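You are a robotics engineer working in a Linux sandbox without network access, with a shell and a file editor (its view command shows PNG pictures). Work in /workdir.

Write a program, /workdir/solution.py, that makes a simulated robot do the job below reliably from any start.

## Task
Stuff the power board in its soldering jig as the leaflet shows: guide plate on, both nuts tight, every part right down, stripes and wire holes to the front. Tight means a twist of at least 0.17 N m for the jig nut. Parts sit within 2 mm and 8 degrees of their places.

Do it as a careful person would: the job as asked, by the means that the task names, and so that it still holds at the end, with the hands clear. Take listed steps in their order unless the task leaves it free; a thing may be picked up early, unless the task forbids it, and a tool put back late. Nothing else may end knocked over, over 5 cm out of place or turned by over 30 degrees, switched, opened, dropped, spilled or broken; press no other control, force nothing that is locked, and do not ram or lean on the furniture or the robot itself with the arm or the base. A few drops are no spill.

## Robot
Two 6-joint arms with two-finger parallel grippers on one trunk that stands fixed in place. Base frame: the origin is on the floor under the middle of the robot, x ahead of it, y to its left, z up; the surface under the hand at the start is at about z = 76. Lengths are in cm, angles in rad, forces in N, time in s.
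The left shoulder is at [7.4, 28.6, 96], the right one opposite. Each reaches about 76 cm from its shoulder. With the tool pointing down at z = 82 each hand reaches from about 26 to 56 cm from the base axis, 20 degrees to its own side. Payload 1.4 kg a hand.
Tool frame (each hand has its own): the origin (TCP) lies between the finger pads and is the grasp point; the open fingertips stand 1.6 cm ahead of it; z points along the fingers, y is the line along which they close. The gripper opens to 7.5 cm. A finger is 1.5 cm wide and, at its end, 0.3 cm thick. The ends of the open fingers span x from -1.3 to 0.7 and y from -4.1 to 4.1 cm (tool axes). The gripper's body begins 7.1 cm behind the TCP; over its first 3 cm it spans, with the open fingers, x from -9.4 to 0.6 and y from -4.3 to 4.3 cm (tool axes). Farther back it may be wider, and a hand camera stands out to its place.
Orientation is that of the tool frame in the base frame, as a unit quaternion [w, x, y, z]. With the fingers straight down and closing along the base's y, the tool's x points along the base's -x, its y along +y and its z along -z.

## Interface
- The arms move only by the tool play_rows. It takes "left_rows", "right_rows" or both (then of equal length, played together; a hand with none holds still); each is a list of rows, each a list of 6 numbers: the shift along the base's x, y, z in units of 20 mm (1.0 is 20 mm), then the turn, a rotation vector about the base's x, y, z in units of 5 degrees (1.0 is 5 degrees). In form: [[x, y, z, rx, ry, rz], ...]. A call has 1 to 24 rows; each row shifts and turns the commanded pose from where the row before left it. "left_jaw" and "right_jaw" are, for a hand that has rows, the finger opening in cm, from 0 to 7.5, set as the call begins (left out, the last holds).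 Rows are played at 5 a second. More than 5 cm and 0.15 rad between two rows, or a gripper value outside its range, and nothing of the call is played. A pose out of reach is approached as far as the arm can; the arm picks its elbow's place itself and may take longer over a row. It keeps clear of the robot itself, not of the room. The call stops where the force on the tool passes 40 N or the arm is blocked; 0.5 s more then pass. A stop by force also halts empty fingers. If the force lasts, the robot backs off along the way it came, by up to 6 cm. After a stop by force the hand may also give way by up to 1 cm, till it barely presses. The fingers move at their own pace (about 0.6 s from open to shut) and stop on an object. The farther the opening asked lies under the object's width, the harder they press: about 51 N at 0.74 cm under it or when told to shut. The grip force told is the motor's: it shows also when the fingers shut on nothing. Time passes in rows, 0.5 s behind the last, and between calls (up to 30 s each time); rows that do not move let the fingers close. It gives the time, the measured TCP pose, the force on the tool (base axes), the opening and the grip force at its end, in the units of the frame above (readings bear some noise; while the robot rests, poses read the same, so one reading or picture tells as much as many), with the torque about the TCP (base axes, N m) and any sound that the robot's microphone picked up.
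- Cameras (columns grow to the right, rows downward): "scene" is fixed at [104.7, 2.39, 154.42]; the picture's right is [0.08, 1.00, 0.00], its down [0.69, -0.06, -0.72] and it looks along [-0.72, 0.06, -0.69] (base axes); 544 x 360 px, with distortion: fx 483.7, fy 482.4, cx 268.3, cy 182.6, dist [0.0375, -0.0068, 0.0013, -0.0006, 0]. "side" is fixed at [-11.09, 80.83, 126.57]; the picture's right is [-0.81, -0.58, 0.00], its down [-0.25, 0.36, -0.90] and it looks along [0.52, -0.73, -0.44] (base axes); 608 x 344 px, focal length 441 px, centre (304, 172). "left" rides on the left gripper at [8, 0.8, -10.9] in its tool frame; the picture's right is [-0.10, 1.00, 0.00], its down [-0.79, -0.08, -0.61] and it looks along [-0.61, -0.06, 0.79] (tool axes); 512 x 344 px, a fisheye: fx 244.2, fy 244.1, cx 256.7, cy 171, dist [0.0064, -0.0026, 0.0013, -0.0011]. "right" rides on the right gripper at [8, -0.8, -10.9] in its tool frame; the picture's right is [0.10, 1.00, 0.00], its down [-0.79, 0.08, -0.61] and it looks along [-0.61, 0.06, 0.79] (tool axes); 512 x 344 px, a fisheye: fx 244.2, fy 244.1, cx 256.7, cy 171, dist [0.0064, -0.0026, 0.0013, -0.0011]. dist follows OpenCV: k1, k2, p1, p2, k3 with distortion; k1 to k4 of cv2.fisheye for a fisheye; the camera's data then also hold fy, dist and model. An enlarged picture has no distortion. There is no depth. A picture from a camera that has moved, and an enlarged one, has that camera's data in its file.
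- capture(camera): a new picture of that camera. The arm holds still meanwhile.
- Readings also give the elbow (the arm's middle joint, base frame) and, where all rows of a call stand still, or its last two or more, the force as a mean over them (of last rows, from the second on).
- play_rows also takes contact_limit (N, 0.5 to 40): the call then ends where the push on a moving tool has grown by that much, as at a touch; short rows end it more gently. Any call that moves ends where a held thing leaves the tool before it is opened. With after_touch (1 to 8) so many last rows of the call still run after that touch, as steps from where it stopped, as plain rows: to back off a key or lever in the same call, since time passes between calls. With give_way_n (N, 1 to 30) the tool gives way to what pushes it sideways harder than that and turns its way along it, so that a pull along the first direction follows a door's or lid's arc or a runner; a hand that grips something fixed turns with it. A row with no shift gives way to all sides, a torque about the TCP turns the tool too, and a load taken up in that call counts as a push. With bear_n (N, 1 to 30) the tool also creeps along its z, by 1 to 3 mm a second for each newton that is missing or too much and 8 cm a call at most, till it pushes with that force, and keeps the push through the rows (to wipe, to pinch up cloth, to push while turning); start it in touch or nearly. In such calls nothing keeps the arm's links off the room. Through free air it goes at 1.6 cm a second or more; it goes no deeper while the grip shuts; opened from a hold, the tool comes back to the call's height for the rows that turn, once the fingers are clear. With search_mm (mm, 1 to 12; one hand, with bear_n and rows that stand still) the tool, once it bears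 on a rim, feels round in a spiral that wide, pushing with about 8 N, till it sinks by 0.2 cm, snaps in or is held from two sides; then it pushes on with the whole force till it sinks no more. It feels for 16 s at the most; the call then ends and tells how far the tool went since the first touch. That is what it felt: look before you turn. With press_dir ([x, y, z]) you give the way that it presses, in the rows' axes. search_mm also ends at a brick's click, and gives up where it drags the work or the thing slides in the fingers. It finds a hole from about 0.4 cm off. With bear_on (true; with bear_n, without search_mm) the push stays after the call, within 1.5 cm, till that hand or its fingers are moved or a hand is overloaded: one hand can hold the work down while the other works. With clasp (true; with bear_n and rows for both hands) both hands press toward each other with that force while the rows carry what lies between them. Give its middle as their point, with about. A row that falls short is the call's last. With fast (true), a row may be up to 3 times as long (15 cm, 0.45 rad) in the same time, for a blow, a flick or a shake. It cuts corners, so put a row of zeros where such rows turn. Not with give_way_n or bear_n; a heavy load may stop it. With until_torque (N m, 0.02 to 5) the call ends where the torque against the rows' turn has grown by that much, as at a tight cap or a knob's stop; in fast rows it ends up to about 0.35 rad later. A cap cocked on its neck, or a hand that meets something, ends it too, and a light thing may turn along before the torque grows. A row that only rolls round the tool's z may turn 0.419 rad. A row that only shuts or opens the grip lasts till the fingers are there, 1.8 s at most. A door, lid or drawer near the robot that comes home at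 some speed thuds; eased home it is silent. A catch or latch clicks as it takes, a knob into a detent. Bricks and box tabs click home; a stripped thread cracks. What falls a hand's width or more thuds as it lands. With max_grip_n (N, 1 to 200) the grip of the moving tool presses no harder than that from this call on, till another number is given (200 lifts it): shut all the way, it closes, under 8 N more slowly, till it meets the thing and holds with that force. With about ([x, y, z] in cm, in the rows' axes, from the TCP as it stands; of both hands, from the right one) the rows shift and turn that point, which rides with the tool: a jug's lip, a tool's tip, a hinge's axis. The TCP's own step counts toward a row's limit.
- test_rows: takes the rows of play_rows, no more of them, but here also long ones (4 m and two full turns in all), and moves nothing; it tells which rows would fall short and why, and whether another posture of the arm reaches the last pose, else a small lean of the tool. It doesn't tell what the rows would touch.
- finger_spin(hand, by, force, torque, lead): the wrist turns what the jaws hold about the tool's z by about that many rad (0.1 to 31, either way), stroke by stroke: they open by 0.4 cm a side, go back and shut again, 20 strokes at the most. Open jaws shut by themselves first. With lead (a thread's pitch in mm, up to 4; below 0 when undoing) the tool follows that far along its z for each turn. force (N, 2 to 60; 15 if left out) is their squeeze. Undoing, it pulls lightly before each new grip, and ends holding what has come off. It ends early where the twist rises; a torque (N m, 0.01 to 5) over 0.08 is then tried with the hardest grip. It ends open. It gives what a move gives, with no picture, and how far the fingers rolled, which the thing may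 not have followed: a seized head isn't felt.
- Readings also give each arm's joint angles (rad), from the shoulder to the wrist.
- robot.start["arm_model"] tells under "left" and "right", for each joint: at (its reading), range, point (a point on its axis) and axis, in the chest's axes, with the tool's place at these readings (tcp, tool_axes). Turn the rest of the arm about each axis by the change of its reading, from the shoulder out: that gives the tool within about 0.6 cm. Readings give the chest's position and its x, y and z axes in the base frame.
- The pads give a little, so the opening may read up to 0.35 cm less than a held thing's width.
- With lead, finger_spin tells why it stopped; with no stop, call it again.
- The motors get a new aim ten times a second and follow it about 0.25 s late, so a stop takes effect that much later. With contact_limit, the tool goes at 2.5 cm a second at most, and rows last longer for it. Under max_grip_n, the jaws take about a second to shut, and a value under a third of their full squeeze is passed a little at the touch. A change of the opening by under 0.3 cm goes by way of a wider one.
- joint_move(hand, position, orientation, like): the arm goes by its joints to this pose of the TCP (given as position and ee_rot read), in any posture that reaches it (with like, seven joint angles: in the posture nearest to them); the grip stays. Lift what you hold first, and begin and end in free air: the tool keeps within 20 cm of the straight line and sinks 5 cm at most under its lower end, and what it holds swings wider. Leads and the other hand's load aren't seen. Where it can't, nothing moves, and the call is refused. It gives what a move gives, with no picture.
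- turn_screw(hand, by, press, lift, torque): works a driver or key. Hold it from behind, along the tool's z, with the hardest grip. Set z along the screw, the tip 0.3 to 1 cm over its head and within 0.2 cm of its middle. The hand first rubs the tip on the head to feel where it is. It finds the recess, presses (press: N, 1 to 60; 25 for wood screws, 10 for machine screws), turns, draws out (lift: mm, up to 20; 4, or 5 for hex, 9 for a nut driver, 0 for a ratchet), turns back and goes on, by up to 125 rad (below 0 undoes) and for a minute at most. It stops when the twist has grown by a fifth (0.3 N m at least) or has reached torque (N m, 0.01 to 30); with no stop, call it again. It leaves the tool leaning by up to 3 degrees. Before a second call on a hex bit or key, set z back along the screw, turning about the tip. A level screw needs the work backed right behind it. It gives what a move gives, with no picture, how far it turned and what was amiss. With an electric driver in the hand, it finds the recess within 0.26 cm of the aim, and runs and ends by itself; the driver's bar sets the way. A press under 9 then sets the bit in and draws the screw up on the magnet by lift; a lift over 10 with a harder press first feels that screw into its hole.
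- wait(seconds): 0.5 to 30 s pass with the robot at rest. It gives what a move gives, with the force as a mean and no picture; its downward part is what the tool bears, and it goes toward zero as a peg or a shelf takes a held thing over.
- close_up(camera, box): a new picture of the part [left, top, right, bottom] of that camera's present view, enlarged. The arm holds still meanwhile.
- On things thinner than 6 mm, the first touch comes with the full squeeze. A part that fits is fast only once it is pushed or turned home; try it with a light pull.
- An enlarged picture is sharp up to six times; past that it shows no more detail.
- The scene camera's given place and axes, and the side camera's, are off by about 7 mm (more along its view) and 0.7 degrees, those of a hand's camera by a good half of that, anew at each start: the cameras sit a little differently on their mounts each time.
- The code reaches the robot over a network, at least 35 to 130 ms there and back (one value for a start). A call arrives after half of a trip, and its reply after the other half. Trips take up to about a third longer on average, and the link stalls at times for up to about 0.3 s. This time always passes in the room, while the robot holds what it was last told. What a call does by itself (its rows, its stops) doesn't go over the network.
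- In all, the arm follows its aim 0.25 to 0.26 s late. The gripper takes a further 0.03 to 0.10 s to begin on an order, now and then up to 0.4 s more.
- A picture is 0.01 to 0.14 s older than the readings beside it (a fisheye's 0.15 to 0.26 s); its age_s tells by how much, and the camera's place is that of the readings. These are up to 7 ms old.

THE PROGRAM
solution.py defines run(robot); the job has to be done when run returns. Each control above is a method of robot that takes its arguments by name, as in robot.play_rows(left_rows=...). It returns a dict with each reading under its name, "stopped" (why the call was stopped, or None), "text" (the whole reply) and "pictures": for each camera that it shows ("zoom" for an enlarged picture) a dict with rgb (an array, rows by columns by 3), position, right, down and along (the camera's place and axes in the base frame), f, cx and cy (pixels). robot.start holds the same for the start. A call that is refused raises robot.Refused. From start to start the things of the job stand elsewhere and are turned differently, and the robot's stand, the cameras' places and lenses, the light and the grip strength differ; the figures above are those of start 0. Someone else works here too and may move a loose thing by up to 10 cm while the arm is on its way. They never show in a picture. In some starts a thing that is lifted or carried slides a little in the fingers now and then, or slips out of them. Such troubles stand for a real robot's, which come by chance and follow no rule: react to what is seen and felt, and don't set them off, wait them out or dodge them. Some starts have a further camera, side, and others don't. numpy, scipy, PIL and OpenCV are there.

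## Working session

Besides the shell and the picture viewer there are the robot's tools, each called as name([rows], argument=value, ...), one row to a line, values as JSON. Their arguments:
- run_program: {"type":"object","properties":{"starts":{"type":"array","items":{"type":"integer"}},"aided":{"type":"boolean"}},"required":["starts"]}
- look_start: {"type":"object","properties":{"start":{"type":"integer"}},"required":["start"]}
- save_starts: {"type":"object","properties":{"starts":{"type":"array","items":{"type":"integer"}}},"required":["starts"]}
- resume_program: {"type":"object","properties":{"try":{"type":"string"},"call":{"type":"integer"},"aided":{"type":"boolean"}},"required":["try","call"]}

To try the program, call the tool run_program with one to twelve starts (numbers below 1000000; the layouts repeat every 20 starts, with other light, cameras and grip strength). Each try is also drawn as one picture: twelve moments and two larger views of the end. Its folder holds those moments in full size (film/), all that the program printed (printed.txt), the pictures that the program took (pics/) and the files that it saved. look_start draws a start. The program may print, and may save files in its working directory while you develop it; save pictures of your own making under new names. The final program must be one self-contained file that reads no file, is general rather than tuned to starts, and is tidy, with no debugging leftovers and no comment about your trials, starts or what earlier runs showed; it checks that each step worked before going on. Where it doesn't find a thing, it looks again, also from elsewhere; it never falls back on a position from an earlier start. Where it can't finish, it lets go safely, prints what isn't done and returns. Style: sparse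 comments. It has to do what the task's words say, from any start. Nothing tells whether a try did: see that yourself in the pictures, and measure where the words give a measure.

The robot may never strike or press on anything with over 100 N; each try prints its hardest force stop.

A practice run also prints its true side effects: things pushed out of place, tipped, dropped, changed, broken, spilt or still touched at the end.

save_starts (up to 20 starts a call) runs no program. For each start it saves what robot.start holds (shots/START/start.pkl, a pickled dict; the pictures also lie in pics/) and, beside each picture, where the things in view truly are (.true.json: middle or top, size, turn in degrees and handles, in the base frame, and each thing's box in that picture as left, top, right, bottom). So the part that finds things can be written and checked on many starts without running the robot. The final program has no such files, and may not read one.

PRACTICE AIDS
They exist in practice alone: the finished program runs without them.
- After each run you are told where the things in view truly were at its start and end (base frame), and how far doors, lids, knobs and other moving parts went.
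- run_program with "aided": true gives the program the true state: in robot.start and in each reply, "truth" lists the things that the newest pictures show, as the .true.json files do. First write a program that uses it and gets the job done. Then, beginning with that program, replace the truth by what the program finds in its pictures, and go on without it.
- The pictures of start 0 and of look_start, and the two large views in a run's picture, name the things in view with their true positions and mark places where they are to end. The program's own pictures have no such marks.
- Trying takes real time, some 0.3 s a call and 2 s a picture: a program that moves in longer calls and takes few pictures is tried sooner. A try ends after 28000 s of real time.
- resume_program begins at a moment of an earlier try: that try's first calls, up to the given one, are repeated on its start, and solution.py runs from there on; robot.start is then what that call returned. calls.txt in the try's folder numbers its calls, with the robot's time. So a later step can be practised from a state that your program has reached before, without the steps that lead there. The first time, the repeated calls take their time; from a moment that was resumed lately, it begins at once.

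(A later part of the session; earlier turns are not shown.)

```bash
cd /workdir && cat src/b_view.py src/c_arm.py
```

```text
class View:
    """An undistorted picture from a hand's camera. Poses given to it map a thing's axes to the camera's."""

    def __init__(self, picture):
        self.rgb = picture["rgb"]
        self.f = picture["f"]
        self.centre = np.array([picture["cx"], picture["cy"]])
        self.size = np.array(self.rgb.shape[1::-1])
        self.smooth = cv2.GaussianBlur(self.rgb.astype(np.float32), (0, 0), 0.7)
        self.hidden = np.zeros(self.rgb.shape[:2], np.uint8)

    def project(self, T, X):
        Y = apply(T, X)
        return Y[..., :2] / np.maximum(Y[..., 2:], 0.5) * self.f + self.centre

    def on_plane(self, T, pixels, z):
        back = inv(T)
        pixels = np.asarray(pixels, float)
        rays = np.concatenate([(pixels - self.centre) / self.f, np.ones(pixels.shape[:-1] + (1,))], -1) @ back[:3, :3].T
        return back[:3, 3] + rays * (z - back[2, 3]) / rays[..., 2:]

    def hide(self, T, X, margin=3):
        hull = cv2.convexHull(np.clip(self.project(T, X), -5000, 5000).astype(np.int32))
        cv2.fillConvexPoly(self.hidden, hull, 1)
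        cv2.polylines(self.hidden, [hull], True, 1, 2 * margin)

    def shows(self, u, margin=3):
        inside = ((u > margin) & (u < self.size - 1 - margin)).all(-1)
        i = np.clip(np.rint(u), 0, self.size - 1).astype(int)
        return inside & (self.hidden[i[..., 1], i[..., 0]] == 0)

    def sample(self, u, image=None):
        u = np.asarray(u, np.float32)
        flat = u.reshape(-1, 2)
        flat = np.resize(flat, (len(flat) // 1024 + 1, 1024, 2))
        image = self.smooth if image is None else image
        out = cv2.remap(image, flat, None, cv2.INTER_LINEAR, borderMode=cv2.BORDER_REPLICATE)
        return out.reshape((-1,) + image.shape[2:])[:u.size // 2].reshape(u.shape[:-1] + image.shape[2:])

    def normals(self, T, edges):
        u = self.project(T, edges[:, :3])
        t = self.project(T, edges[:, :3] + 0.01 * edges[:, 3:6]) - u
        t /= norm(t, axis=1, keepdims=True) + 1e-9
        return u, np.c_[-t[:, 1], t[:, 0]]

    def find_edges(self, T, edges, reach, colour=None, least=2.0):
        """For each model point, the strongest step in the picture along its normal."""
        u, n = self.normals(T, edges)
        s = np.arange(-reach - 1, reach + 1.01, 0.5)
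        t = np.c_[n[:, 1], -n[:, 0]]
        spots = u[:, None, None] + n[:, None, None] * s[:, None, None] + t[:, None, None] * np.array([-1.5, 0, 1.5])[:, None]
        profile = self.sample(spots).mean(2)
        if colour is not None:
            profile = np.where(np.abs(edges[:, 6:, None]) == COLOUR, self.sample(spots, colour).mean(2)[..., None], profile)
        step = profile[:, 2:] - profile[:, :-2]
        power = norm(step, axis=2) * (step.sum(2) * edges[:, 6:] >= 0)
        s = s[1:-1]
        k = np.arange(len(u))
        i = np.argmax((power * np.exp(-0.5 * (s / reach) ** 2))[:, 1:-1], axis=1) + 1
        for _ in range(2):
            i = np.clip(i + (power[k, i + 1] > power[k, i]) - (power[k, i - 1] > power[k, i]), 1, len(s) - 2)
        a, b, c = power[k, i - 1], power[k, i], power[k, i + 1]
        d = s[i] + 0.5 * np.clip(0.5 * (a - c) / np.minimum(a - 2 * b + c, -1e-6), -1, 1)
        seen = self.shows(u)
        found = u + n * d[:, None]
        return found, n, seen, seen & (b > least) & self.shows(found)

    def fit(self, T, model, spread, reaches=(6, 3, 1.5), colour=None, least=2.0, prior=None):
        """Moves T till the model's edges lie on the picture's. Returns it with the share of points that agree."""
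        prior = T if prior is None else prior
        weight = 1 / np.maximum(np.asarray(spread, float), 1e-6)
        for reach in reaches:
            edges = model(inv(T)[:3, 3]) if callable(model) else model
            found, n, seen, good = self.find_edges(T, edges, reach, colour, least)
            X, found, n = edges[good, :3], found[good], n[good]
            for _ in range(4):
                Y = apply(T, X)
                miss = ((Y[:, :2] / Y[:, 2:] * self.f + self.centre - found) * n).sum(1)
                g = np.c_[n, -(n * Y[:, :2]).sum(1) / Y[:, 2]] * self.f / Y[:, 2:] @ T[:3, :3]
                J = np.c_[g, np.cross(X, g)]
                w = 1 / (1 + (miss / max(0.5, reach / 3)) ** 2) / max(0.7, reach / 3) ** 2
                H = J.T @ (J * w[:, None]) + np.diag(weight ** 2)
                T = T @ nudge(-np.linalg.solve(H, J.T @ (w * miss) + weight ** 2 * gap(prior, T)))
        self.covariance = inv(H)
        self.points = int((np.abs(miss) < 1).sum())
        return T, self.points / max(seen.sum(), 12)

    def locate(self, T, X, image, reach, step=2):
        """Shifts T across the line of sight to where the image is highest at the points X, weighted by their 4th column."""
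        u = self.project(T, X[:, :3])
        span = np.arange(-reach, reach + 1, step)
        shifts = np.stack(np.meshgrid(span, span), -1).reshape(-1, 1, 2)
        score = self.sample(u + shifts, image) @ X[:, 3]
        depth = apply(T, X[:, :3].mean(0))[2]
        return pose(np.r_[shifts[score.argmax(), 0] * depth / self.f, 0]) @ T, score.max()

    def balance(self, grey):
        """Sorts the pixels by colour, given how the grey of the fingers looks."""
        self.grey = grey
        c = self.smooth / (grey / grey.mean()).astype(np.float32)
        self.redness = np.maximum(c[..., 0] - c[..., 1], 0)
        total = c.sum(2) + 10
        self.tint = np.dstack([3 * (c[..., 0] - c[..., 1]) / total,
                               3 * ((c[..., 0] + c[..., 1]) / 2 - c[..., 2]) / total,
                               0.2 * np.log(total / (grey.sum() + 10), dtype=np.float32)])
        tints = np.array([t for _, t in PALETTE], np.float32)
        self.labels = np.argmax(self.tint @ tints.T - (tints ** 2).sum(1) / 2, axis=2)

    def where(self, *colours):
        return np.isin([name for name, _ in PALETTE], colours)[self.labels] & (self.hidden == 0)

    def contrast(self, *colours):
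        """+1 on these colours, -1 on others, 0 where the view is hidden."""
        return cv2.GaussianBlur(2 * self.where(*colours).astype(np.float32) - (self.hidden == 0), (0, 0), 1.0)

    def scan(self, T, z, colours, stencil, yaws, centre, radius, cell=0.3):
        """Best place at height z for a flat stencil of +1 and -1 (a function of x, y), seen from above."""
        n, m = int(radius / cell), int(15.5 / cell)
        grid = np.stack(np.meshgrid(*[np.arange(-n - m, n + m + 1) * cell] * 2), -1)
        X = np.dstack([grid + centre[:2], np.full(grid.shape[:2], z)])
        u = self.project(T, X)
        top = self.sample(u, self.contrast(*colours)) * (self.shows(u) & (apply(T, X)[..., 2] > 1))
        top = cv2.GaussianBlur(top.astype(np.float32), (0, 0), 1.0)
        best = (-1, None)
        for yaw in yaws:
            local = grid[n:-n, n:-n] @ rz(yaw)[:2, :2]
            form = stencil(local[..., 0], local[..., 1]).astype(np.float32)
            form /= 2 * np.where(form > 0, (form > 0).sum(), (form < 0).sum())
            _, score, _, (i, j) = cv2.minMaxLoc(cv2.matchTemplate(top, form, cv2.TM_CCORR))
            if score > best[0]:
                best = (score, pose(X[j + m, i + m], rz(yaw)))
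        return best


class Trouble(Exception):
    pass


class Chain:
    """An arm's kinematics."""
    JOINTS = [0, 1, 3, 4, 5, 6]

    def __init__(self, model, chest):
        self.at = np.array(model["at"])[self.JOINTS]
        self.limits = np.array(model["range"])[self.JOINTS]
        self.points = apply(chest, np.array(model["point"])[self.JOINTS])
        self.axes = np.array(model["axis"])[self.JOINTS] @ chest[:3, :3].T
        self.axes /= norm(self.axes, axis=1, keepdims=True)
        self.tool = chest @ pose(model["tcp"], rot(rotvec(np.array(model["tool_axes"]).T)))

    def forward(self, q):
        T, axes, points = np.eye(4), [], []
        for axis, point, angle in zip(self.axes, self.points, q - self.at):
            axes.append(T[:3, :3] @ axis)
            points.append(apply(T, point))
            R = rot(axis * angle)
            T = T @ pose(point - R @ point, R)
        T = T @ self.tool
        return T, np.c_[np.cross(axes, T[:3, 3] - np.array(points)), axes].T

    def solve(self, goal, q):
        """Joint angles for a pose, or None where it is out of comfortable reach."""
        for _ in range(25):
            T, J = self.forward(q)
            miss = np.r_[goal[:3, 3] - T[:3, 3], rotvec(goal[:3, :3] @ T[:3, :3].T)]
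            if norm(miss) < 1e-4:
                return q
            step = np.linalg.lstsq(J, miss, rcond=None)[0]
            q = q + step * min(1, 0.4 / np.abs(step).max())
        return None

    def easy(self, q, margin=0.0):
        if q is None:
            return False
        T, _ = self.forward(np.r_[q[:3], self.at[3:]])
        wrist = apply(T @ inv(self.tool), self.points[3])
        shoulder = apply(self.forward(np.r_[q[0], self.at[1:]])[0] @ inv(self.tool), self.points[1])
        span = norm(self.points[2] - self.points[1]) + norm(self.points[3] - self.points[2])
        within = (q > self.limits[:, 0] + 0.05 + margin) & (q < self.limits[:, 1] - 0.05 - margin)
        return within.all() and norm(wrist - shoulder) < span * (0.985 - 0.1 * margin)


class Arm:
    """Moves one arm against its joints' friction and keeps track of where its tool truly is."""
    PLAY = np.array([3.0, 2.2, 2.5, 3.0, 2.8, 2.5]) * 1e-3
    BAND = np.array([10, 29, 19, 16, 16, 16]) * 1e-3
    SCATTER = np.array([1.0, 2.5, 2.5, 1.8, 1.8, 1.8]) * 1e-3
    STIFFNESS = np.array([80, 80, 80, 10, 10, 10]) * 100.0
    # Spread of the errors in the readings: passing and lasting ones of the joints, of the stand, of the tool.
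    ERRORS = np.r_[[0.0025] * 6, [0.04] * 6, 2, 2, 1, 0.012, 0.012, 0.06, [0.2] * 3, [0.008] * 3]
    HUB = pose((45, 0, 80))
    WIDE, MIDDLE, NEAR = [76, 0, 436, 300], [116, 0, 396, 250], [156, 30, 356, 230]

    def __init__(self, robot, side):
        self.robot, self.side = robot, side
        self.way = 1 if side == "left" else -1
        start = robot.start
        chest = pose(start["chest position"], rot(rotvec(np.array(start["chest axes"]).T)))
        self.chain = Chain(start["arm_model"][side], chest)
        self.q = np.array(start[side + "_joint angles"])[Chain.JOINTS]
        self.errors, self.doubt = np.zeros(24), np.diag(self.ERRORS ** 2)
        J = self.chain.forward(self.q)[1][:3]
        self.doubt[6:12, 6:12] = inv(inv(self.doubt[6:12, 6:12]) + J.T @ J / 0.6 ** 2)
        self.take(start)
        self.command = self.q.copy()
        self.band = self.BAND.copy()
        self.variance = np.array([np.diag([0.01, 0.15 * band]) ** 2 for band in self.band])
        camera = start["pictures"][side]
        axes = rot(rotvec(np.c_[camera["right"], camera["down"], camera["along"]]))
        self.eye = inv(pose(camera["position"], axes)) @ self.tool
        self.grey = None

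    def take(self, reply):
        """Notes a reading. The links follow the motors only once the gears' play is taken up."""
        self.reply = reply
        motors = np.array(reply[self.side + "_joint angles"])[Chain.JOINTS]
        before, self.q = self.q, np.clip(self.q, motors - self.PLAY, motors + self.PLAY)
        kept = np.r_[np.exp(-norm(self.q - before) / 0.6 - 0.04 * (self.q != before)), np.ones(18)]
        self.errors = self.errors * kept
        self.doubt = self.doubt * np.outer(kept, kept) + np.diag((1 - kept ** 2) * self.ERRORS ** 2)
        self.tool = self.place(self.errors)
        self.opening = reply[self.side + "_grip_width"]
        self.squeeze = reply[self.side + "_finger_force"]

    def stand(self, errors):
        return self.HUB @ nudge(errors[12:18]) @ inv(self.HUB)

    def place(self, errors):
        return self.stand(errors) @ self.chain.forward(self.q + errors[:6] + errors[6:12])[0] @ nudge(errors[18:])

    def jacobian(self, q, point):
        T, J = self.chain.forward(q + self.errors[6:12])
        turn = rot(self.errors[15:18])
        return np.r_[turn @ (J[:3] + np.cross(J[3:].T, T[:3, :3] @ point).T), turn @ J[3:]]

    def joints(self, T, near):
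        offset = self.errors[:6] + self.errors[6:12]
        q = self.chain.solve(inv(self.stand(self.errors)) @ T @ inv(nudge(self.errors[18:])), near + offset)
        return None if q is None else q - offset

    def reaches(self, T, margin=0.05):
        return self.chain.easy(self.joints(T, self.chain.at), margin)

    def observe(self, view, seen, known, unknown=(0, 0, 0, 0, 0, 0)):
        """A Kalman filter for the errors, fed with a thing as seen in a view and its known place."""
        def miss(errors):
            return gap(seen, self.eye @ inv(self.place(errors)) @ known)

        noise = view.covariance + np.diag(np.add(unknown, [0.01] * 3 + [0.0004] * 3) ** 2)
        errors = self.errors
        for attempt in range(3):
            e = miss(errors)
            H = np.array([miss(errors + d) - e for d in np.eye(24) * 1e-5]).T / 1e-5
            if attempt == 0:
                surprise = e @ np.linalg.solve(H @ self.doubt @ H.T + noise, e)
                self.doubt[:6, :6] += np.eye(6) * 0.0007 ** 2 * max(surprise - 10, 0)
            S = H @ self.doubt @ H.T + noise
            gain = self.doubt @ H.T @ inv(S)
            errors = self.errors + gain @ (H @ (errors - self.errors) - e)
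        self.doubt = self.doubt - gain @ S @ gain.T
        self.errors, self.doubt = errors, (self.doubt + self.doubt.T) / 2
        self.tool = self.place(errors)
        view.world = self.eye @ inv(self.tool)

    # Motion

    def play(self, commands, jaw=None, free=True, **options):
        rows, T = [], self.chain.forward(self.command)[0]
        for command in commands:
            N = self.chain.forward(command)[0]
            shift, turn = N[:3, 3] - T[:3, 3], rotvec(N[:3, :3] @ T[:3, :3].T)
            parts = int(max(norm(shift) / 4.8, norm(turn) / 0.145) / (3 if options.get("fast") else 1)) + 1
            rows += [list(np.r_[shift / 2, np.degrees(turn) / 5] / parts)] * parts
            T = N
        if jaw is not None:
            options[self.side + "_jaw"] = float(np.clip(jaw, 0, 7.5))
        before = self.q
        for chunk in np.array_split(rows, (len(rows) - 1) // 24 + 1):
            self.take(self.robot.play_rows(**{self.side + "_rows": chunk.tolist()}, **options))
            if self.reply["stopped"]:
                self.forget_slack()
                return False
        self.command = np.array(commands[-1])
        self.variance[:, 0, 0] += (norm(self.q - before) * 0.01) ** 2 + 1e-6
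        if free:
            self.learn_slack(self.q - before)
        return True

    def learn_slack(self, travel):
        """A Kalman filter for the middle and the width of each joint's dead band."""
        slack = self.command - self.q
        way = np.sign(slack)
        ran = travel * way > 0.003
        H = np.c_[np.ones(6), way]
        PH = np.einsum("jab,jb->ja", self.variance, H)
        gain = PH * (ran / ((PH * H).sum(1) + (2.2 * self.SCATTER) ** 2 + (0.012 * travel) ** 2))[:, None]
        middle, width = gain.T * (slack - way * self.band)
        self.variance -= gain[:, :, None] * PH[:, None]
        self.variance[:, 1, 1] += (0.01 * self.BAND) ** 2
        self.band = np.clip(self.band + width, 0.6 * self.BAND, 1.6 * self.BAND)
        self.command = self.q + np.clip(slack - middle, -2 * self.band, 2 * self.band)

    def forget_slack(self):
        self.command = self.q.copy()
        self.variance[:, 0, 0] += self.band ** 2

    def route(self, goals, step):
        """Joint angles along straight lines through the goals."""
        path, T = [self.q], self.tool
        for goal in goals:
            turn = rotvec(goal[:3, :3] @ T[:3, :3].T)
            n = int(max(norm(goal[:3, 3] - T[:3, 3]) / step, norm(turn) / min(0.13, 0.1 * step))) + 1
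            for t in np.arange(1, n + 1) / n:
                q = self.joints(pose(T[:3, 3] + t * (goal[:3, 3] - T[:3, 3]), rot(turn * t) @ T[:3, :3]), path[-1])
                if not self.chain.easy(q, -0.04):
                    raise Trouble("a pose is out of the %s arm's reach" % self.side)
                path.append(q)
            T = goal

    def follow(self, path, rest=1, **options):
        """Leads each joint by its dead band, on the side to which it is going."""
        slack, commands = self.command - self.q, []
        anchor = path[0].copy()
        for q in path[1:]:
            going = np.abs(q - anchor) > 0.002
            slack = np.where(going, np.sign(q - anchor) * self.band, np.clip(slack, -self.band, self.band))
            anchor = np.where(going, q, anchor)
            commands.append(q + slack)
        return self.play(commands + commands[-1:] * rest, **options)

    def go(self, *goals, step=2.5, **options):
        return self.follow(self.route(goals, step), **options)

    def miss(self, goal, point):
        T = self.tool
        return np.r_[apply(goal, point) - apply(T, point), np.degrees(rotvec(goal[:3, :3] @ T[:3, :3].T))]

    def settle(self, goal, within, point=(0, 0, 0), tries=8):
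        """Nudges as few joints as will do, till a point of the tool is within these cm and degrees of the goal."""
        within = np.array(within, float)
        for _ in range(tries):
            miss = self.miss(goal, point)
            if (np.abs(miss) < within).all():
                return True
            J = self.jacobian(self.q, point)
            J = np.r_[J[:3], np.degrees(J[3:])] / within[:, None]
            best, change = np.inf, None
            for used in itertools.product((False, True), repeat=6):
                A = J * used
                d = np.linalg.solve(A.T @ A + np.eye(6) * 400, A.T @ (miss / within))
                cost = norm(A @ d - miss / within) ** 2 + norm(A * self.SCATTER) ** 2 + 400 * norm(d) ** 2
                if any(used) and cost < best:
                    best, change = cost, d
            way, slack = np.sign(change), self.command - self.q
            lead = np.where(way != 0, way * np.maximum(self.band, way * slack), 0.5 * slack)
            self.play([self.q + change + lead] * 2)
        return (np.abs(self.miss(goal, point)) < within).all()

    def bear(self, local, steps, point=(0, 0, 0)):
        """Takes a held thing through steps of (pose, force, rows). The joints' springs give the force at a point of it."""
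        path = [self.q]
        for T, force, rows in steps:
            q = self.joints(T @ inv(local), path[-1])
            if q is None:
                raise Trouble("a pose is out of the %s arm's reach" % self.side)
            load = self.jacobian(q, apply(local, point))[:3].T @ (rz(yaw_of(T)) @ force)
            path += list(np.linspace(path[-1], q + load / self.STIFFNESS, rows + 1)[1:])
        return self.follow(np.array(path), free=False)

    def feel(self, **options):
        self.take(self.robot.play_rows(**{self.side + "_rows": [[0] * 6] * 3}, **options))
        self.forget_slack()

    def grip(self, opening, rows=3, **options):
        self.play([self.command] * rows, jaw=opening, free=False, **options)
        self.variance[:, 0, 0] += 0.003 ** 2

    # Sight

    def look(self, box=WIDE):
        view = View(self.robot.close_up(camera=self.side, box=list(box))["pictures"]["zoom"])
        view.world = self.eye @ inv(self.tool)
        if self.grey is not None:
            for way, hull in itertools.product((-1, 1), FINGER_HULLS):
                view.hide(self.eye, (np.array(hull) + (0, self.opening / 2, 0)) * (1, way, 1))
            view.hide(self.eye, GRIPPER_BODY)
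            view.balance(self.grey * self.finger_colour(view).mean() / self.grey.mean())
        return view

    def learn_camera(self):
        """Finds the camera's true place on the hand, and its colour cast, from the look of the fingers."""
        self.grey = None
        view = self.look([166, 90, 346, 270])
        edges = finger_edges(self.opening)
        brightness = np.log(view.smooth.max(2) + 10)
        best = (-np.inf, None)
        for depth in np.arange(-1.6, 1.7, 0.4):
            T = pose((0, 0, depth)) @ self.eye
            u, n = view.normals(T, edges)
            span = np.arange(-50, 51, 2)
            shifts = np.stack(np.meshgrid(span, span), -1).reshape(-1, 1, 2)
            steps = view.sample(shifts + u - 3 * n, brightness) - view.sample(shifts + u + 3 * n, brightness)
            score = np.clip(steps, -0.3, 0.3).mean(1)
            if score.max() > best[0]:
                best = (score.max(), pose(np.r_[shifts[score.argmax(), 0] * 14.5 / view.f, 0]) @ T)
        eye, share = view.fit(best[1], edges, (0.5, 0.5, 0.5, 0.001, 0.001, 0.003), (5, 3, 2, 1.5), least=4)
        if share < 0.8:
            return False
        self.eye = eye
        self.grey = self.finger_colour(view)
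        return True

    def finger_colour(self, view):
        spots = [(0.8, way * (self.opening / 2 + y), z) for way in (-1, 1) for y in (0.6, 0.8, 1.0) for z in (-2.8, -3.2, -3.6)]
        return np.median(view.sample(view.project(self.eye, spots)), axis=0)
```

```bash
cd /workdir && cat src/d_job.py; cat harness.py build.py s1.py cl.py ov.py
```

```text
BENCH = 78.0
PAD = np.array([-0.2, 0, 1.2])
FINE = (0.05, 0.05, 0.25, 1.0, 1.0, 1.0)
FAIR = (0.12, 0.12, 0.2, 1.0, 1.0, 1.0)


def raised(T, height):
    return pose((0, 0, height)) @ T


def levelled(T):
    return pose(T[:3, 3], rz(yaw_of(T)))


def hold(point, yaw, lean):
    """A grasp in a thing's axes. At yaw 0 the fingers close along its length and the camera is at its front."""
    return pose(point, rz(90 + yaw) @ ry(-lean) @ DOWN)


def pinch(depth, yaw, lean):
    """A grasp of a small thing, with the middle of the pads this far under its top."""
    return hold((0, 0, -depth), yaw, lean) @ pose(-PAD)


def match(view, thing, T, slack=1.0, tilt=None):
    """Refines the pose of a large thing that is within about slack cm of T. Gives None if it isn't there."""
    turn = 0.03 * slack + 0.005
    spread = np.r_[[slack] * 3, [tilt or turn] * 2, turn]
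    reach = min(20.0, slack * view.f / T[2, 3])
    if reach > 5:
        T, _ = view.fit(T, thing.border, spread, np.geomspace(reach, 4, 4), view.contrast(*thing.colours) * 30)
    hidden = view.hidden.copy()
    for solid in thing.solids:
        view.hide(T, solid)
    T, share = view.fit(T, thing.edges, spread, (4, 2.5, 1.5, 1.5), view.redness)
    if tilt:
        T, share = view.fit(T, thing.edges, (1, 1, 1, 0.03, 0.03, 0.03), (1.5,), view.redness)
    view.hidden, view.covariance = hidden, view.covariance * thing.doubt ** 2
    return T if share > 0.6 and view.points > 40 else None


def match_small(view, thing, T, slack, height=0.2, turn=0.002):
    """Refines the pose of a small thing whose tilt is known."""
    spread = (slack, slack, height, 0.002, 0.002, turn)
    reach = slack * view.f / T[2, 3]
    prior = T
    T, _ = view.fit(T, thing.border, spread, np.geomspace(reach, 3, 3), view.contrast(*thing.colours) * 30)
    T, share = view.fit(T, thing.edges, spread, (3, 2, 1.5), view.contrast(*thing.colours) * 30, prior=prior)
    return T if share > 0.55 and view.points > 15 else None


def scan_for(view, thing, centre, radius, yaws):
    """Searches a view for a large thing that lies level near a place."""
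    score, T = view.scan(view.world, centre[2], thing.colours, thing.stencil, yaws, centre, radius)
    fits = []
    for turn in (0, 180)[:(score > 0.2) * (1 + (np.ptp(yaws) > 180))]:
        fit = match(view, thing, view.world @ T @ pose(R=rz(turn)), 2.0)
        if fit is not None:
            fits.append((view.points, fit))
    return match(view, thing, max(fits, key=lambda f: f[0])[1], 0.3) if fits else None


def tipped(home, corner, inward, height, rise):
    """A thing over its place, with one bottom corner low and drawn inward, and the far sides risen."""
    shift = np.r_[-np.sign(corner[:2]) * inward, height]
    return home @ pose(corner + shift, rot([-rise / (2 * corner[1]), rise / (2 * corner[0]), 0])) @ pose(-corner)


def shake(T, across, down):
    """Steps that push a thing down and to all sides in turn."""
    return [(T, (across * x, across * y, -down), 2) for x, y in ((1, 0), (0, 1), (-1, 0), (0, -1), (1, 0), (0, 0))]


class Job:
    def __init__(self, robot):
        self.robot = robot
        self.left, self.right = Arm(robot, "left"), Arm(robot, "right")
        self.where = {}
        self.datum = Jig

    def lookout(self, arm, x, y, z, yaw=0.0, **options):
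        """Brings the hand over a place, leaning out as far as its reach needs."""
        for lean in range(0, 46, 3):
            T = pose((x, y, z), rz(yaw) @ ry(-lean) @ DOWN)
            if arm.reaches(T):
                return arm.go(T, step=3.5, **options)
        raise Trouble("can't look at (%.0f, %.0f)" % (x, y))

    def learn(self, arm):
        for x, y, jaw in ((38, 18, 4.5), (40, 10, 3.0), (36, 26, 5.0), (42, 18, 3.5)):
            self.lookout(arm, x, arm.way * y, 94, jaw=jaw)
            if arm.learn_camera():
                return arm.grip(7.5)
        raise Trouble("can't make out the %s hand's fingers" % arm.side)

    def level_by(self, arm, view, seen):
        """Corrects the arm's tilt by a thing that lies level, and gives that thing's place."""
        if seen is None or tilt_of(inv(view.world) @ seen) > 10:
            return None
        arm.observe(view, seen, levelled(inv(view.world) @ seen), (9, 9, 9, 0.001, 0.001, 1))
        return levelled(inv(view.world) @ seen)

    def search(self, arm, thing, yaws):
        stations = [(38, 18), (38, 36), (38, 2), (30, 26), (30, 8), (42, 48), (44, 26)]
        stations.sort(key=lambda s: norm(arm.tool[:2, 3] - (s[0], arm.way * s[1])))
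        for x, y in stations:
            self.lookout(arm, x, arm.way * y, 94)
            view = arm.look()
            T = self.level_by(arm, view, scan_for(view, thing, np.array([x + 5, arm.way * y, BENCH]), 24, yaws))
            if T is not None:
                return T
        raise Trouble("can't find the " + thing.name)

    def anchor(self, arm, view, slack=0.6):
        """Corrects the arm's pose by the jig, or by the guide plate once that is on."""
        T = self.where[self.datum]
        seen = match(view, self.datum, view.world @ T, slack, 0.003 if slack < 0.7 else None) if slack < 2 else None
        if seen is None:
            seen = scan_for(view, self.datum, T[:3, 3], 2 * slack + 1, yaw_of(T) + np.arange(-12, 13, 3))
        if seen is not None:
            arm.observe(view, seen, T)
        return seen is not None

    def calibrate(self, arm):
        """Looks at the jig from several sides."""
        done = 0
        for x, y, z, yaw in ((-7, 6, 11, 0), (-6, -3, 9, 0), (-2, 9, 8, -30), (-9, 1, 8, 20), (-3, 4, 13, 0), (-8, 9, 14, 0)):
            self.lookout(arm, *self.where[self.datum][:3, 3] + (x, arm.way * y, z), arm.way * yaw)
            done += self.anchor(arm, arm.look(), (4, 1.5, 0.8)[min(done, 2)])
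            if done == 4:
                return
        if done < 2:
            raise Trouble("lost sight of the jig")

    def survey(self):
        self.learn(self.left)
        self.where[Jig] = self.search(self.left, Jig, np.arange(-150, -29, 4))
        self.calibrate(self.left)
        for thing in (Board, Plate):
            self.where[thing] = self.search(self.left, thing, np.arange(0, 360, 4))
        self.learn(self.right)

    def sight(self, arm, thing, box=Arm.MIDDLE):
        """Looks again at a large loose thing, and says whether it is still near its place."""
        view, before = arm.look(box), self.where[thing]
        seen = match(view, thing, view.world @ before, 0.8)
        if seen is None:
            seen = scan_for(view, thing, before[:3, 3], 14, np.arange(0, 360, 4))
        T = self.level_by(arm, view, seen)
        if T is None:
            arm.go(raised(arm.tool, max(0, 90 - arm.tool[2, 3])))
            T = self.search(arm, thing, np.arange(0, 360, 4))
        self.where[thing] = T
        return norm(gap(before, T)[:3]) < 1.5

    def lift_large(self, arm, thing, grasp, width):
        """Picks the board or the plate up by what stands on it, and gives its pose in the tool's axes."""
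        for _ in range(4):
            arm.go(raised(arm.tool, max(0, 87 - arm.tool[2, 3])), raised(self.where[thing] @ grasp, 5), jaw=width + 2.4)
            if not self.sight(arm, thing):
                continue
            arm.go(raised(self.where[thing] @ grasp, 2.2), step=1.5)
            if not self.sight(arm, thing):
                continue
            goal = self.where[thing] @ grasp
            arm.go(goal, step=0.8)
            arm.settle(goal, FAIR, tries=4)
            local = inv(arm.tool) @ self.where[thing]
            arm.grip(0)
            if abs(arm.opening - width) < 0.5:
                arm.go(raised(arm.tool, 7), step=1.2)
                return local
            arm.grip(width + 2.4)
        raise Trouble("can't pick up the " + thing.name)

    def in_hand(self, arm, view, thing, local):
        T = match(view, thing, arm.eye @ local, 0.5)
        if T is None:
            T = match(view, thing, arm.eye @ local, 2.0)
        if T is None:
            raise Trouble("the %s isn't in the hand" % thing.name)
        view.hide(T, thing.rim[:, :3], 4)
        for solid in thing.solids:
            view.hide(T, solid)
        return inv(arm.eye) @ T

    def line_up(self, arm, thing, local, hover, within):
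        """Carries the board or the plate over the jig and lines it up just above where it will first touch."""
        for height in (4.5, 1.2, 0, 0, 0)[int(norm(gap(hover, arm.tool @ local)[:3]) < 3):]:
            goal = raised(hover, height) @ inv(local)
            arm.go(goal, step=max(0.5, 0.5 * height))
            if height == 0:
                arm.settle(goal, within, local[:3, 3], 5)
            view = arm.look()
            local = self.in_hand(arm, view, thing, local)
            self.anchor(arm, view)
            if (np.abs(arm.miss(hover @ inv(local), local[:3, 3])) < 1.3 * np.array(within)).all():
                break
        return local

    def rests_at(self, arm, thing, local, home):
        """How far the held board or plate is from its place in the jig, in cm and degrees."""
        view = arm.look()
        local = self.in_hand(arm, view, thing, local)
        self.anchor(arm, view)
        return gap(home, arm.tool @ local) * np.r_[1, 1, 1, np.degrees([1, 1, 1])], local

    def let_go(self, arm, opening, height):
        arm.go(arm.tool, free=False, rest=0)
        arm.grip(opening)
        arm.go(raised(arm.tool, height), step=1.2)

    def seat_board(self):
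        arm, corner = self.left, np.array([-10, -6.5, -0.16])
        local = self.lift_large(arm, Board, hold((0, 1.2, 2.7), 0, 6), 3.4)
        home = raised(self.where[Jig], -0.4)
        for _ in range(5):
            local = self.line_up(arm, Board, local, tipped(home, corner, 0.2, 0.9, 0.65), (0.1, 0.1, 0.2, 0.5, 0.8, 0.4))
            arm.bear(local, [(tipped(home, corner, 0.2, -0.05, 0.65), (0, 0, 0), 4), (tipped(home, corner, 0.2, -0.05, 0.65), (0, 0, -2), 2),
                             (tipped(home, corner, 0, 0, 0.5), (-3, -3, -2), 4), (home, (-3, -3, -4), 5), (home, (0, 0, -5), 3)])
            off, local = self.rests_at(arm, Board, local, home)
            tell('board off', off)
            if (np.abs(off) < (0.25, 0.25, 0.15, 0.6, 0.45, 0.8)).all():
                return self.let_go(arm, 5.5, 5)
        raise Trouble("the board won't go down into the jig")

    def fit_plate(self):
        arm = self.left
        local = self.lift_large(arm, Plate, hold((0, -2.0, 2.3), 0, 0), 3.0)
        home = raised(self.where[Jig], 0.33)
        for _ in range(5):
            local = self.line_up(arm, Plate, local, raised(home, 2.1), (0.06, 0.06, 0.15, 0.4, 0.8, 0.25))
            arm.bear(local, [(raised(home, 1.2), (0, 0, 0), 4), (raised(home, 1.2), (0, 0, -2), 3)])
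            for _ in range(3):
                say('plate', gap(home, arm.tool @ local) * [1, 1, 1, 57, 57, 57])
                if gap(home, arm.tool @ local)[2] < 0.5:
                    break
                if gap(home, arm.tool @ local)[2] > 1.1:
                    arm.feel(bear_n=6, search_mm=4)
                    say('plate', gap(home, arm.tool @ local) * [1, 1, 1, 57, 57, 57])
                arm.bear(local, [(home, (0, 0, 0), 4)] + shake(home, 2, 4))
            off, local = self.rests_at(arm, Plate, local, home)
            tell('plate off', off)
            if (np.abs(off) < (0.25, 0.25, 0.25, 1.0, 0.8, 1.0)).all():
                self.let_go(arm, 5.0, 5)
                view = arm.look()
                self.where[Plate], self.datum = self.level_by(arm, view, match(view, Plate, view.world @ home, 0.6)), Plate
                tell('plate', gap(home, self.where[Plate]) * [1, 1, 1, 57, 57, 57])
                return
        raise Trouble("the guide plate won't go down over the studs")

    def find_small(self, view, thing, near, radius):
        """The places near a pose, at its height, that show a small thing."""
        contrast = view.contrast(*thing.colours)
        _, _, stats, centres = cv2.connectedComponentsWithStats((cv2.GaussianBlur(contrast, (0, 0), 2) > 0).astype(np.uint8))
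        found = []
        for area, centre in zip(stats[1:, 4], centres[1:]):
            p = view.on_plane(view.world, centre, near[2, 3] - thing.size[2] / 2) + (0, 0, thing.size[2] / 2)
            T = view.world @ pose(p, near[:3, :3])
            expected = cv2.contourArea(cv2.convexHull(view.project(T, thing.solid).astype(np.float32)))
            if norm(p - near[:3, 3]) < radius and 0.4 < area / expected < 1.5:
                T = match_small(view, thing, T, 0.6)
                if T is not None:
                    found.append(inv(view.world) @ T)
        return sorted(found, key=lambda T: norm(T[:3, 3] - near[:3, 3]))

    def travel(self, arm, goal, **options):
        """Goes to a pose by way of a height that clears everything on the bench."""
        clear = self.where[Jig][2, 3] + 8.5
        if norm(goal[:2, 3] - arm.tool[:2, 3]) < 2:
            return arm.go(goal, step=1.5, **options)
        ways = [raised(T, clear - T[2, 3]) for T in (arm.tool, goal) if T[2, 3] < clear]
        return arm.go(*ways, goal, step=3.0, **options)

    def park(self, arm):
        arm.go(raised(arm.tool, max(0, 88 - arm.tool[2, 3])), pose((32, arm.way * 30, 94), DOWN), step=4)

    def turning_room(self, axis):
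        """The arm, lean and range of yaws that make the longest stroke about a stud."""
        best = (0,)
        for arm, lean in itertools.product((self.left, self.right), (10, 20)):
            fits = lambda yaw: all(arm.reaches(raised(axis, z) @ pinch(0.25, yaw, lean), 0.03) for z in (1.2, 3.0))
            ends = [list(itertools.takewhile(fits, range(0, way * 130, way * 5))) for way in (1, -1)]
            if ends[0] and ends[0][-1] - ends[1][-1] - lean > best[0]:
                best = (ends[0][-1] - ends[1][-1] - lean, arm, lean, ends[0][-1], ends[1][-1])
        if best[0] < 30:
            raise Trouble("a stud is out of reach")
        return best[1:]

    def find_nut(self, arm):
        for x, y in ((-8, -9), (8, -9), (0, -14), (-16, -9), (16, -9)):
            near = self.where[Plate] @ pose((x / 2, y, -1.45))
            self.lookout(arm, *apply(self.where[Plate], (x / 2, y + 3, 10)))
            view = arm.look()
            self.anchor(arm, view)
            found = self.find_small(view, Nut, self.where[Plate] @ pose((arm.way * -5, -10, -1.45)), 22)
            if found:
                return found[0]
        raise Trouble("can't find a nut")

    def lift_nut(self, arm, grasp):
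        for _ in range(4):
            T = self.find_nut(arm)
            for height in (3, 1.3):
                self.travel(arm, raised(T, height) @ grasp, jaw=4.4)
                view = arm.look()
                self.anchor(arm, view)
                found = self.find_small(view, Nut, T, 1.5)
                if not found:
                    break
                T = found[0]
                say('nut', gap(self.where[Plate], T)[:3])
            else:
                arm.go(T @ grasp, step=0.6)
                arm.settle(T @ grasp, FAIR, PAD, 4)
                local = inv(arm.tool) @ T
                arm.grip(0)
                if abs(arm.opening - 2.4) < 0.3:
                    arm.go(raised(arm.tool, 6), step=1.2)
                    seen = match_small(arm.look(Arm.NEAR), Nut, arm.eye @ local, 0.4, 0.05)
                    say('local', show(local), seen is not None and show(inv(arm.eye) @ seen))
                    if seen is not None:
                        return inv(arm.eye) @ seen
                arm.grip(4.4)
        raise Trouble("can't pick up a nut")

    def hover(self, arm, thing, local, T, within=FINE):
        """Lines a held small thing up at a pose over the plate."""
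        self.travel(arm, raised(T, 1.2) @ inv(local))
        for attempt in range(4):
            view = arm.look()
            view.hide(arm.eye @ local, thing.solid)
            self.anchor(arm, view)
            if attempt and (np.abs(arm.miss(T @ inv(local), local[:3, 3])) < 1.4 * np.array(within)).all():
                break
            if attempt == 0:
                arm.go(T @ inv(local), step=0.5)
            arm.settle(T @ inv(local), within, local[:3, 3], 4)

    def screw_on(self, stud):
        axis = self.where[Plate] @ pose((*stud, 0))
        arm, lean, first, last = self.turning_room(axis)
        tell(arm.side, lean, first, last)
        self.park(self.right if arm is self.left else self.left)
        local = self.lift_nut(arm, pinch(0.25, 0, lean))
        self.hover(arm, Nut, local, raised(axis, 2.75))
        st = lambda n: say(n, gap(axis, arm.tool @ local) * [1, 1, 1, 57, 57, 57], arm.reply[arm.side + '_wrist_torque'])
        st('over')
        top = raised(axis, 2.1)
        arm.bear(local, [(top, (0, 0, 0), 3), (top, (0, 0, -3), 3)] + shake(top, 1.5, 3))
        st('down')
        arm.bear(local, [(top @ pose(R=rz(yaw)), (0, 0, -3), 1) for yaw in np.linspace(0, last, 12)])
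        st('turned')
        arm.bear(local, [(top @ pose(R=rz(last)), (0, 0, 4), 4)])
        st('pulled')
        arm.bear(local, [(top @ pose(R=rz(last)), (0, 0, 0), 3)])
        return arm, axis, lean, first, last


import pickle, time, base64, traceback, sys
np.set_printoptions(linewidth=200, suppress=True, precision=2)
class Dev:
    calls = 0; views = []; moves = []; clock = 0; n = 0; keep = True; t0 = time.time()
def say(*a): print('[%d %.0fs]' % (Dev.calls, Dev.clock), *a, file=open('log.txt', 'a'))
def tell(*a): say(*a); print('[%d %.0fs]' % (Dev.calls, Dev.clock), *a)
class Spy:
    def __init__(s, r): s._r = r; s.start = r.start; s.Refused = r.Refused
    def __getattr__(s, k):
        f = getattr(s._r, k)
        def g(**kw):
            r = f(**kw); Dev.calls += 1; Dev.clock = r.get('clock', Dev.clock)
            if 'truth' in r: Dev.truth = r['truth']
            if r.get('stopped') or k not in ('play_rows', 'close_up', 'capture') or 'bear_n' in kw or 'sound' in r['text']:
                say(k, {a: b for a, b in kw.items() if 'rows' not in a}, [l for l in r['text'].split('\n') if not l.startswith(('left_', 'right_', 'chest', 'clock', 'left j', 'right j'))])
            return r
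        return g
def flush():
    for v in Dev.views:
        im = v.rgb.copy()
        im[v.hidden > 0] = im[v.hidden > 0] * 0.8
        for T, e, share in v.marks:
            for u in v.project(T, e[:, :3]):
                if np.abs(u).max() < 3000: cv2.circle(im, (int(u[0] * 16), int(u[1] * 16)), 10, (255, 0, 255) if share > 0.6 else (255, 0, 0), -1, cv2.LINE_AA, 4)
        cv2.putText(im, '%d %s' % (v.call, ' '.join('%.2f' % m[2] for m in v.marks)), (4, 14), 0, 0.45, (255, 255, 0), 1)
        cv2.imwrite('o%04d.jpg' % v.call, im[:, :, ::-1])
        ok, png = cv2.imencode('.png', v.rgb)
        pickle.dump(dict(png=png, f=v.f, c=v.centre, marks=[(m[0], m[2]) for m in v.marks], **v.info), open('d%04d.pkl' % v.call, 'wb'))
    Dev.views = []
_look, _fit, _play = Arm.look, View.fit, Arm.play
def look(s, *a, **k):
    flush()
    v = _look(s, *a, **k); v.call = Dev.calls; v.marks = []
    v.info = dict(side=s.side, eye=s.eye, tool=s.tool, opening=s.opening, grey=s.grey, q=s.q)
    Dev.views.append(v); return v
def fit(s, T, model, spread, reaches=(6, 3, 1.5), *a, **k):
    T, share = _fit(s, T, model, spread, reaches, *a, **k)
    if reaches[-1] < 3 and hasattr(s, 'marks'): s.marks.append((T, model(inv(T)[:3, 3]) if callable(model) else model, share))
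    return T, share
def play(s, commands, *a, **k):
    q, c, b = s.q, s.command, s.band
    r = _play(s, commands, *a, **k)
    Dev.moves.append((Dev.calls, s.side, q, c, np.array(commands), s.q, b, k.get('free', True), s.tool, s.reply.get(s.side + '_ft_force') + s.reply[s.side + '_wrist_torque'] + s.reply[s.side + '_position'] + s.reply[s.side + '_joint angles'], sys._getframe(1).f_code.co_name))
    return r
Arm.look, View.fit, Arm.play = look, fit, play
def show(T): return np.r_[T[:3, 3], np.degrees(rotvec(T[:3, :3]))]
def trace(cls, name, fmt):
    f = getattr(cls, name)
    def g(s, *a, **k):
        n = Dev.calls; r = f(s, *a, **k); say(name, fmt(s, a, k, r, Dev.calls - n)); return r
    setattr(cls, name, g)
trace(Arm, 'settle', lambda s, a, k, r, n: (bool(r), n, s.miss(a[0], a[2] if len(a) > 2 else k.get('point', (0, 0, 0)))))
trace(Arm, 'go', lambda s, a, k, r, n: (s.side, a[-1][:3, 3], 'miss', s.miss(a[-1], (0, 0, 0))))
trace(Arm, 'grip', lambda s, a, k, r, n: (a, s.opening, s.squeeze))
_observe = Arm.observe
def observe(s, view, *a, **k):
    T = s.tool; r = _observe(s, view, *a, **k); say('observe', s.side, -s.miss(T, (0, 0, 0)), view.points); return r
Arm.observe = observe
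def checkpoint(job, name):
    flush()
    keep = job.robot
    job.robot = job.left.robot = job.right.robot = None
    state = dict(vars(job)); state['left'] = dict(vars(job.left), chain=vars(job.left.chain), reply=None); state['right'] = dict(vars(job.right), chain=vars(job.right.chain), reply=None)
    state['where'] = {getattr(k, '__name__', k): v for k, v in job.where.items()}
    state['datum'] = job.datum.__name__
    pickle.dump((Dev.calls, state), open('cp_%s.pkl' % name, 'wb'))
    job.robot = job.left.robot = job.right.robot = keep
    say('CHECKPOINT', name, 'wall %.0f' % (time.time() - Dev.t0))
def restore(robot, blob):
    Dev.calls, state = pickle.loads(base64.b64decode(blob))
    job = Job.__new__(Job); vars(job).update(state); job.robot = robot
    job.where = {globals().get(k, k) if isinstance(k, str) else k: v for k, v in state['where'].items()}
    job.datum = globals()[job.datum]
    for side in ('left', 'right'):
        a = Arm.__new__(Arm); vars(a).update(state[side]); c = Chain.__new__(Chain); vars(c).update(a.chain); a.chain = c; a.robot = robot; setattr(job, side, a)
        if side + '_position' in robot.start: a.take(robot.start)
    return job
def run(robot):
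    robot = Spy(robot)
    job = restore(robot, STATE) if STATE else Job(robot)
    try:
        script(job)
    except Exception:
        traceback.print_exc(file=sys.stdout)
    flush()
    pickle.dump(Dev.moves, open('moves.pkl', 'wb'))
    tell('END wall %.0f' % (time.time() - Dev.t0))
import sys,glob,base64,pickle
src=''.join(open(f).read() for f in sorted(glob.glob('/workdir/src/*.py')))
if len(sys.argv)>1:
    blob=base64.b64encode(open(sys.argv[2],'rb').read()).decode() if len(sys.argv)>2 else ''
    if blob: print('call',pickle.load(open(sys.argv[2],'rb'))[0])
    src+=open('/workdir/harness.py').read()+'\nSTATE=%r\n'%blob+open(sys.argv[1]).read()
compile(src,'s','exec'); open('/workdir/solution.py','w').write(src)
def script(job):
    job.survey(); say({k.name:show(T) for k,T in job.where.items()}); checkpoint(job,'survey')
    job.seat_board(); checkpoint(job,'board')
    job.fit_plate()
    job.park(job.left)
    job.calibrate(job.right); checkpoint(job,'plate')
    arm,*job.turn=job.screw_on(STUDS[0]); checkpoint(job,'nuton')
    arm.grip(4.4); arm.go(raised(arm.tool,1.5)); arm.look(); arm.look(Arm.NEAR)
import sys,re,glob
f=glob.glob('runs/'+sys.argv[1]+'/log.txt') or glob.glob('runs/'+sys.argv[1]+'/printed.txt')
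a,b=int(sys.argv[2]),int(sys.argv[3]); pat=sys.argv[4] if len(sys.argv)>4 else ''
n=0
for l in open(f[0]):
    m=re.match(r'\[(\d+) ',l)
    if m: n=int(m[1])
    if a<=n<=b and re.search(pat,l): print(re.sub(r' +',' ',re.sub(r"array|[(),']",'',l)).replace('[ ','[').rstrip()[:220])
import sys,glob,cv2,re
from mont import mont
d=sys.argv[1]; a,b=int(sys.argv[2]),int(sys.argv[3]); cols=int(sys.argv[4]) if len(sys.argv)>4 else 4
fs=[f for f in sorted(glob.glob(f'runs/{d}*/o*.jpg')) if a<=int(f[-8:-4])<=b]
ims=[cv2.imread(f)[:,:,::-1] for f in fs]
if cols>3: ims=[cv2.resize(i,None,fx=1600/cols/512,fy=1600/cols/512,interpolation=cv2.INTER_AREA) for i in ims]
mont(ims,'v/a.png',cols); print(len(fs))
```

```bash
cd /workdir && ls runs | tail -12; python cl.py 017_start2 30 140 | head -120
```

```text
016_start1
016_start2
016_start3
016_start4
016_start5
016_start6
016_start7
017_start1
017_start2
017_start3
017_start4
017_start6
[30 34s] go left [44.42 32.4 87.35] miss [-0.19 -0.08 0.05 -0.01 0.05 -0. ]
[31 38s] go left [48.27 10.53 87.81] miss [-0.15 0.05 0.15 0.42 -0.09 -0.38]
[32 38s] observe left [-0.1 0.02 -0.03 0.08 0.16 -0.01] 103
[33 40s] go left [48.32 10.5 84.43] miss [0.06 -0.01 -0.2 0.14 -0.17 0.28]
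[34 40s] observe left [-0.03 0.13 -0.1 0.16 0.16 0.04] 145
[35 42s] go left [48.32 10.51 83.23] miss [-0.04 -0.14 0.05 -0.11 -0.11 0.15]
[36 43s] settle True 1 [-0.09 -0.08 0.04 -0. -0.01 -0.3 ]
[37 43s] observe left [-0. -0.02 -0.03 0.07 0.02 0.06] 182
[39 48s] observe left [-0.05 0.1 0.01 0.21 0.13 -0.07] 215
[39 48s] board off [-0.01 0.05 0.07 -0.18 -0.23 0.19]
[40 49s] go left [48.31 10.62 81.7 ] miss [0. 0. 0. 0. 0. 0.]
[41 50s] grip 5.5 5.54 0.0
[42 52s] go left [48.5 10.55 86.69] miss [0.06 0.03 0.06 0. -0.11 0.01]
[42 52s] CHECKPOINT board wall 110
[43 56s] go left [43.62 43.94 85.17] miss [-0.01 -0.33 -0.28 -0.09 -0.21 -0.26]
[44 56s] observe left [0.11 -0.01 0.25 -0.01 -0.56 0.04] 458
[45 58s] go left [43.52 44.02 82.65] miss [0.14 0.32 -0.26 0.48 -0.36 -0.27]
[46 58s] observe left [-0.06 -0.07 -0.14 -0.2 0.25 -0.02] 378
[47 59s] go left [43.59 44.07 80.43] miss [0.06 0.09 -0.05 -0.03 -0.46 0.1 ]
[47 59s] settle True 0 [0.06 0.09 -0.05 -0.03 -0.46 0.1 ]
[48 61s] grip 0 2.94 51.9
[49 63s] go left [43.55 44.04 87.46] miss [0.19 0.03 0.57 0.35 -0.93 0.06]
[50 66s] go left [44.89 10.44 88.6 ] miss [-0.17 0.1 0.02 0.56 0.02 -0.08]
[51 66s] observe left [0.07 -0.03 0.04 -0.07 -0.13 0.01] 106
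[52 69s] go left [44.95 10.38 85.28] miss [0.12 -0.31 0.09 -0.27 -0.1 0.06]
[53 69s] observe left [-0.01 0.01 -0.05 0.02 0.04 0.01] 99
[54 71s] go left [44.95 10.38 84.07] miss [0.09 -0.3 -0.34 -0.31 -0.22 -0.06]
[59 76s] settle False 5 [-0.17 0.23 0.4 -0.12 0.31 0.17]
[60 76s] observe left [0.04 0.01 0.03 -0.01 -0.06 0.03] 99
[61 77s] go left [44.95 10.37 84.07] miss [-0.18 0.2 0.31 -0.07 0.84 0.31]
[65 81s] settle True 4 [-0.02 -0.01 0.08 -0.13 0.28 0.08]
[66 81s] observe left [0.01 -0.04 0.02 -0.04 -0.06 -0.03] 98
[67 84s] plate [0.19 0.28 1.85 0.82 -0.27 -0.11]
[68 100s] play_rows {bear_n: 6 search_mm: 4} [the left tool went since the first touch: [0.01 0.01 0.0]]
[68 100s] plate [0.17 0.3 1.68 0.34 -0.61 -0.1 ]
[69 104s] plate [0.09 0.12 1.41 0.16 -0.53 -0.1 ]
[70 121s] play_rows {bear_n: 6 search_mm: 4} [the left tool went since the first touch: [-0.35 0.12 0.01]]
[70 121s] plate [-0.02 -0.18 1.48 -1.53 -0.13 -1.95]
[71 125s] plate [-0.07 -0.3 1.27 -1.09 -0.32 -1.85]
[72 142s] play_rows {bear_n: 6 search_mm: 4} [the left tool went since the first touch: [-0.09 0.02 -0.09]]
[72 142s] plate [-0.1 -0.34 1.36 -0.11 -0.76 -2.15]
[74 146s] observe left [-0. -0.09 0.06 -0.07 -0.07 -0.07] 72
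[74 146s] plate off [-0.06 -0.16 1.54 11.29 0.93 -2.19]
[74 146s] END wall 662
```

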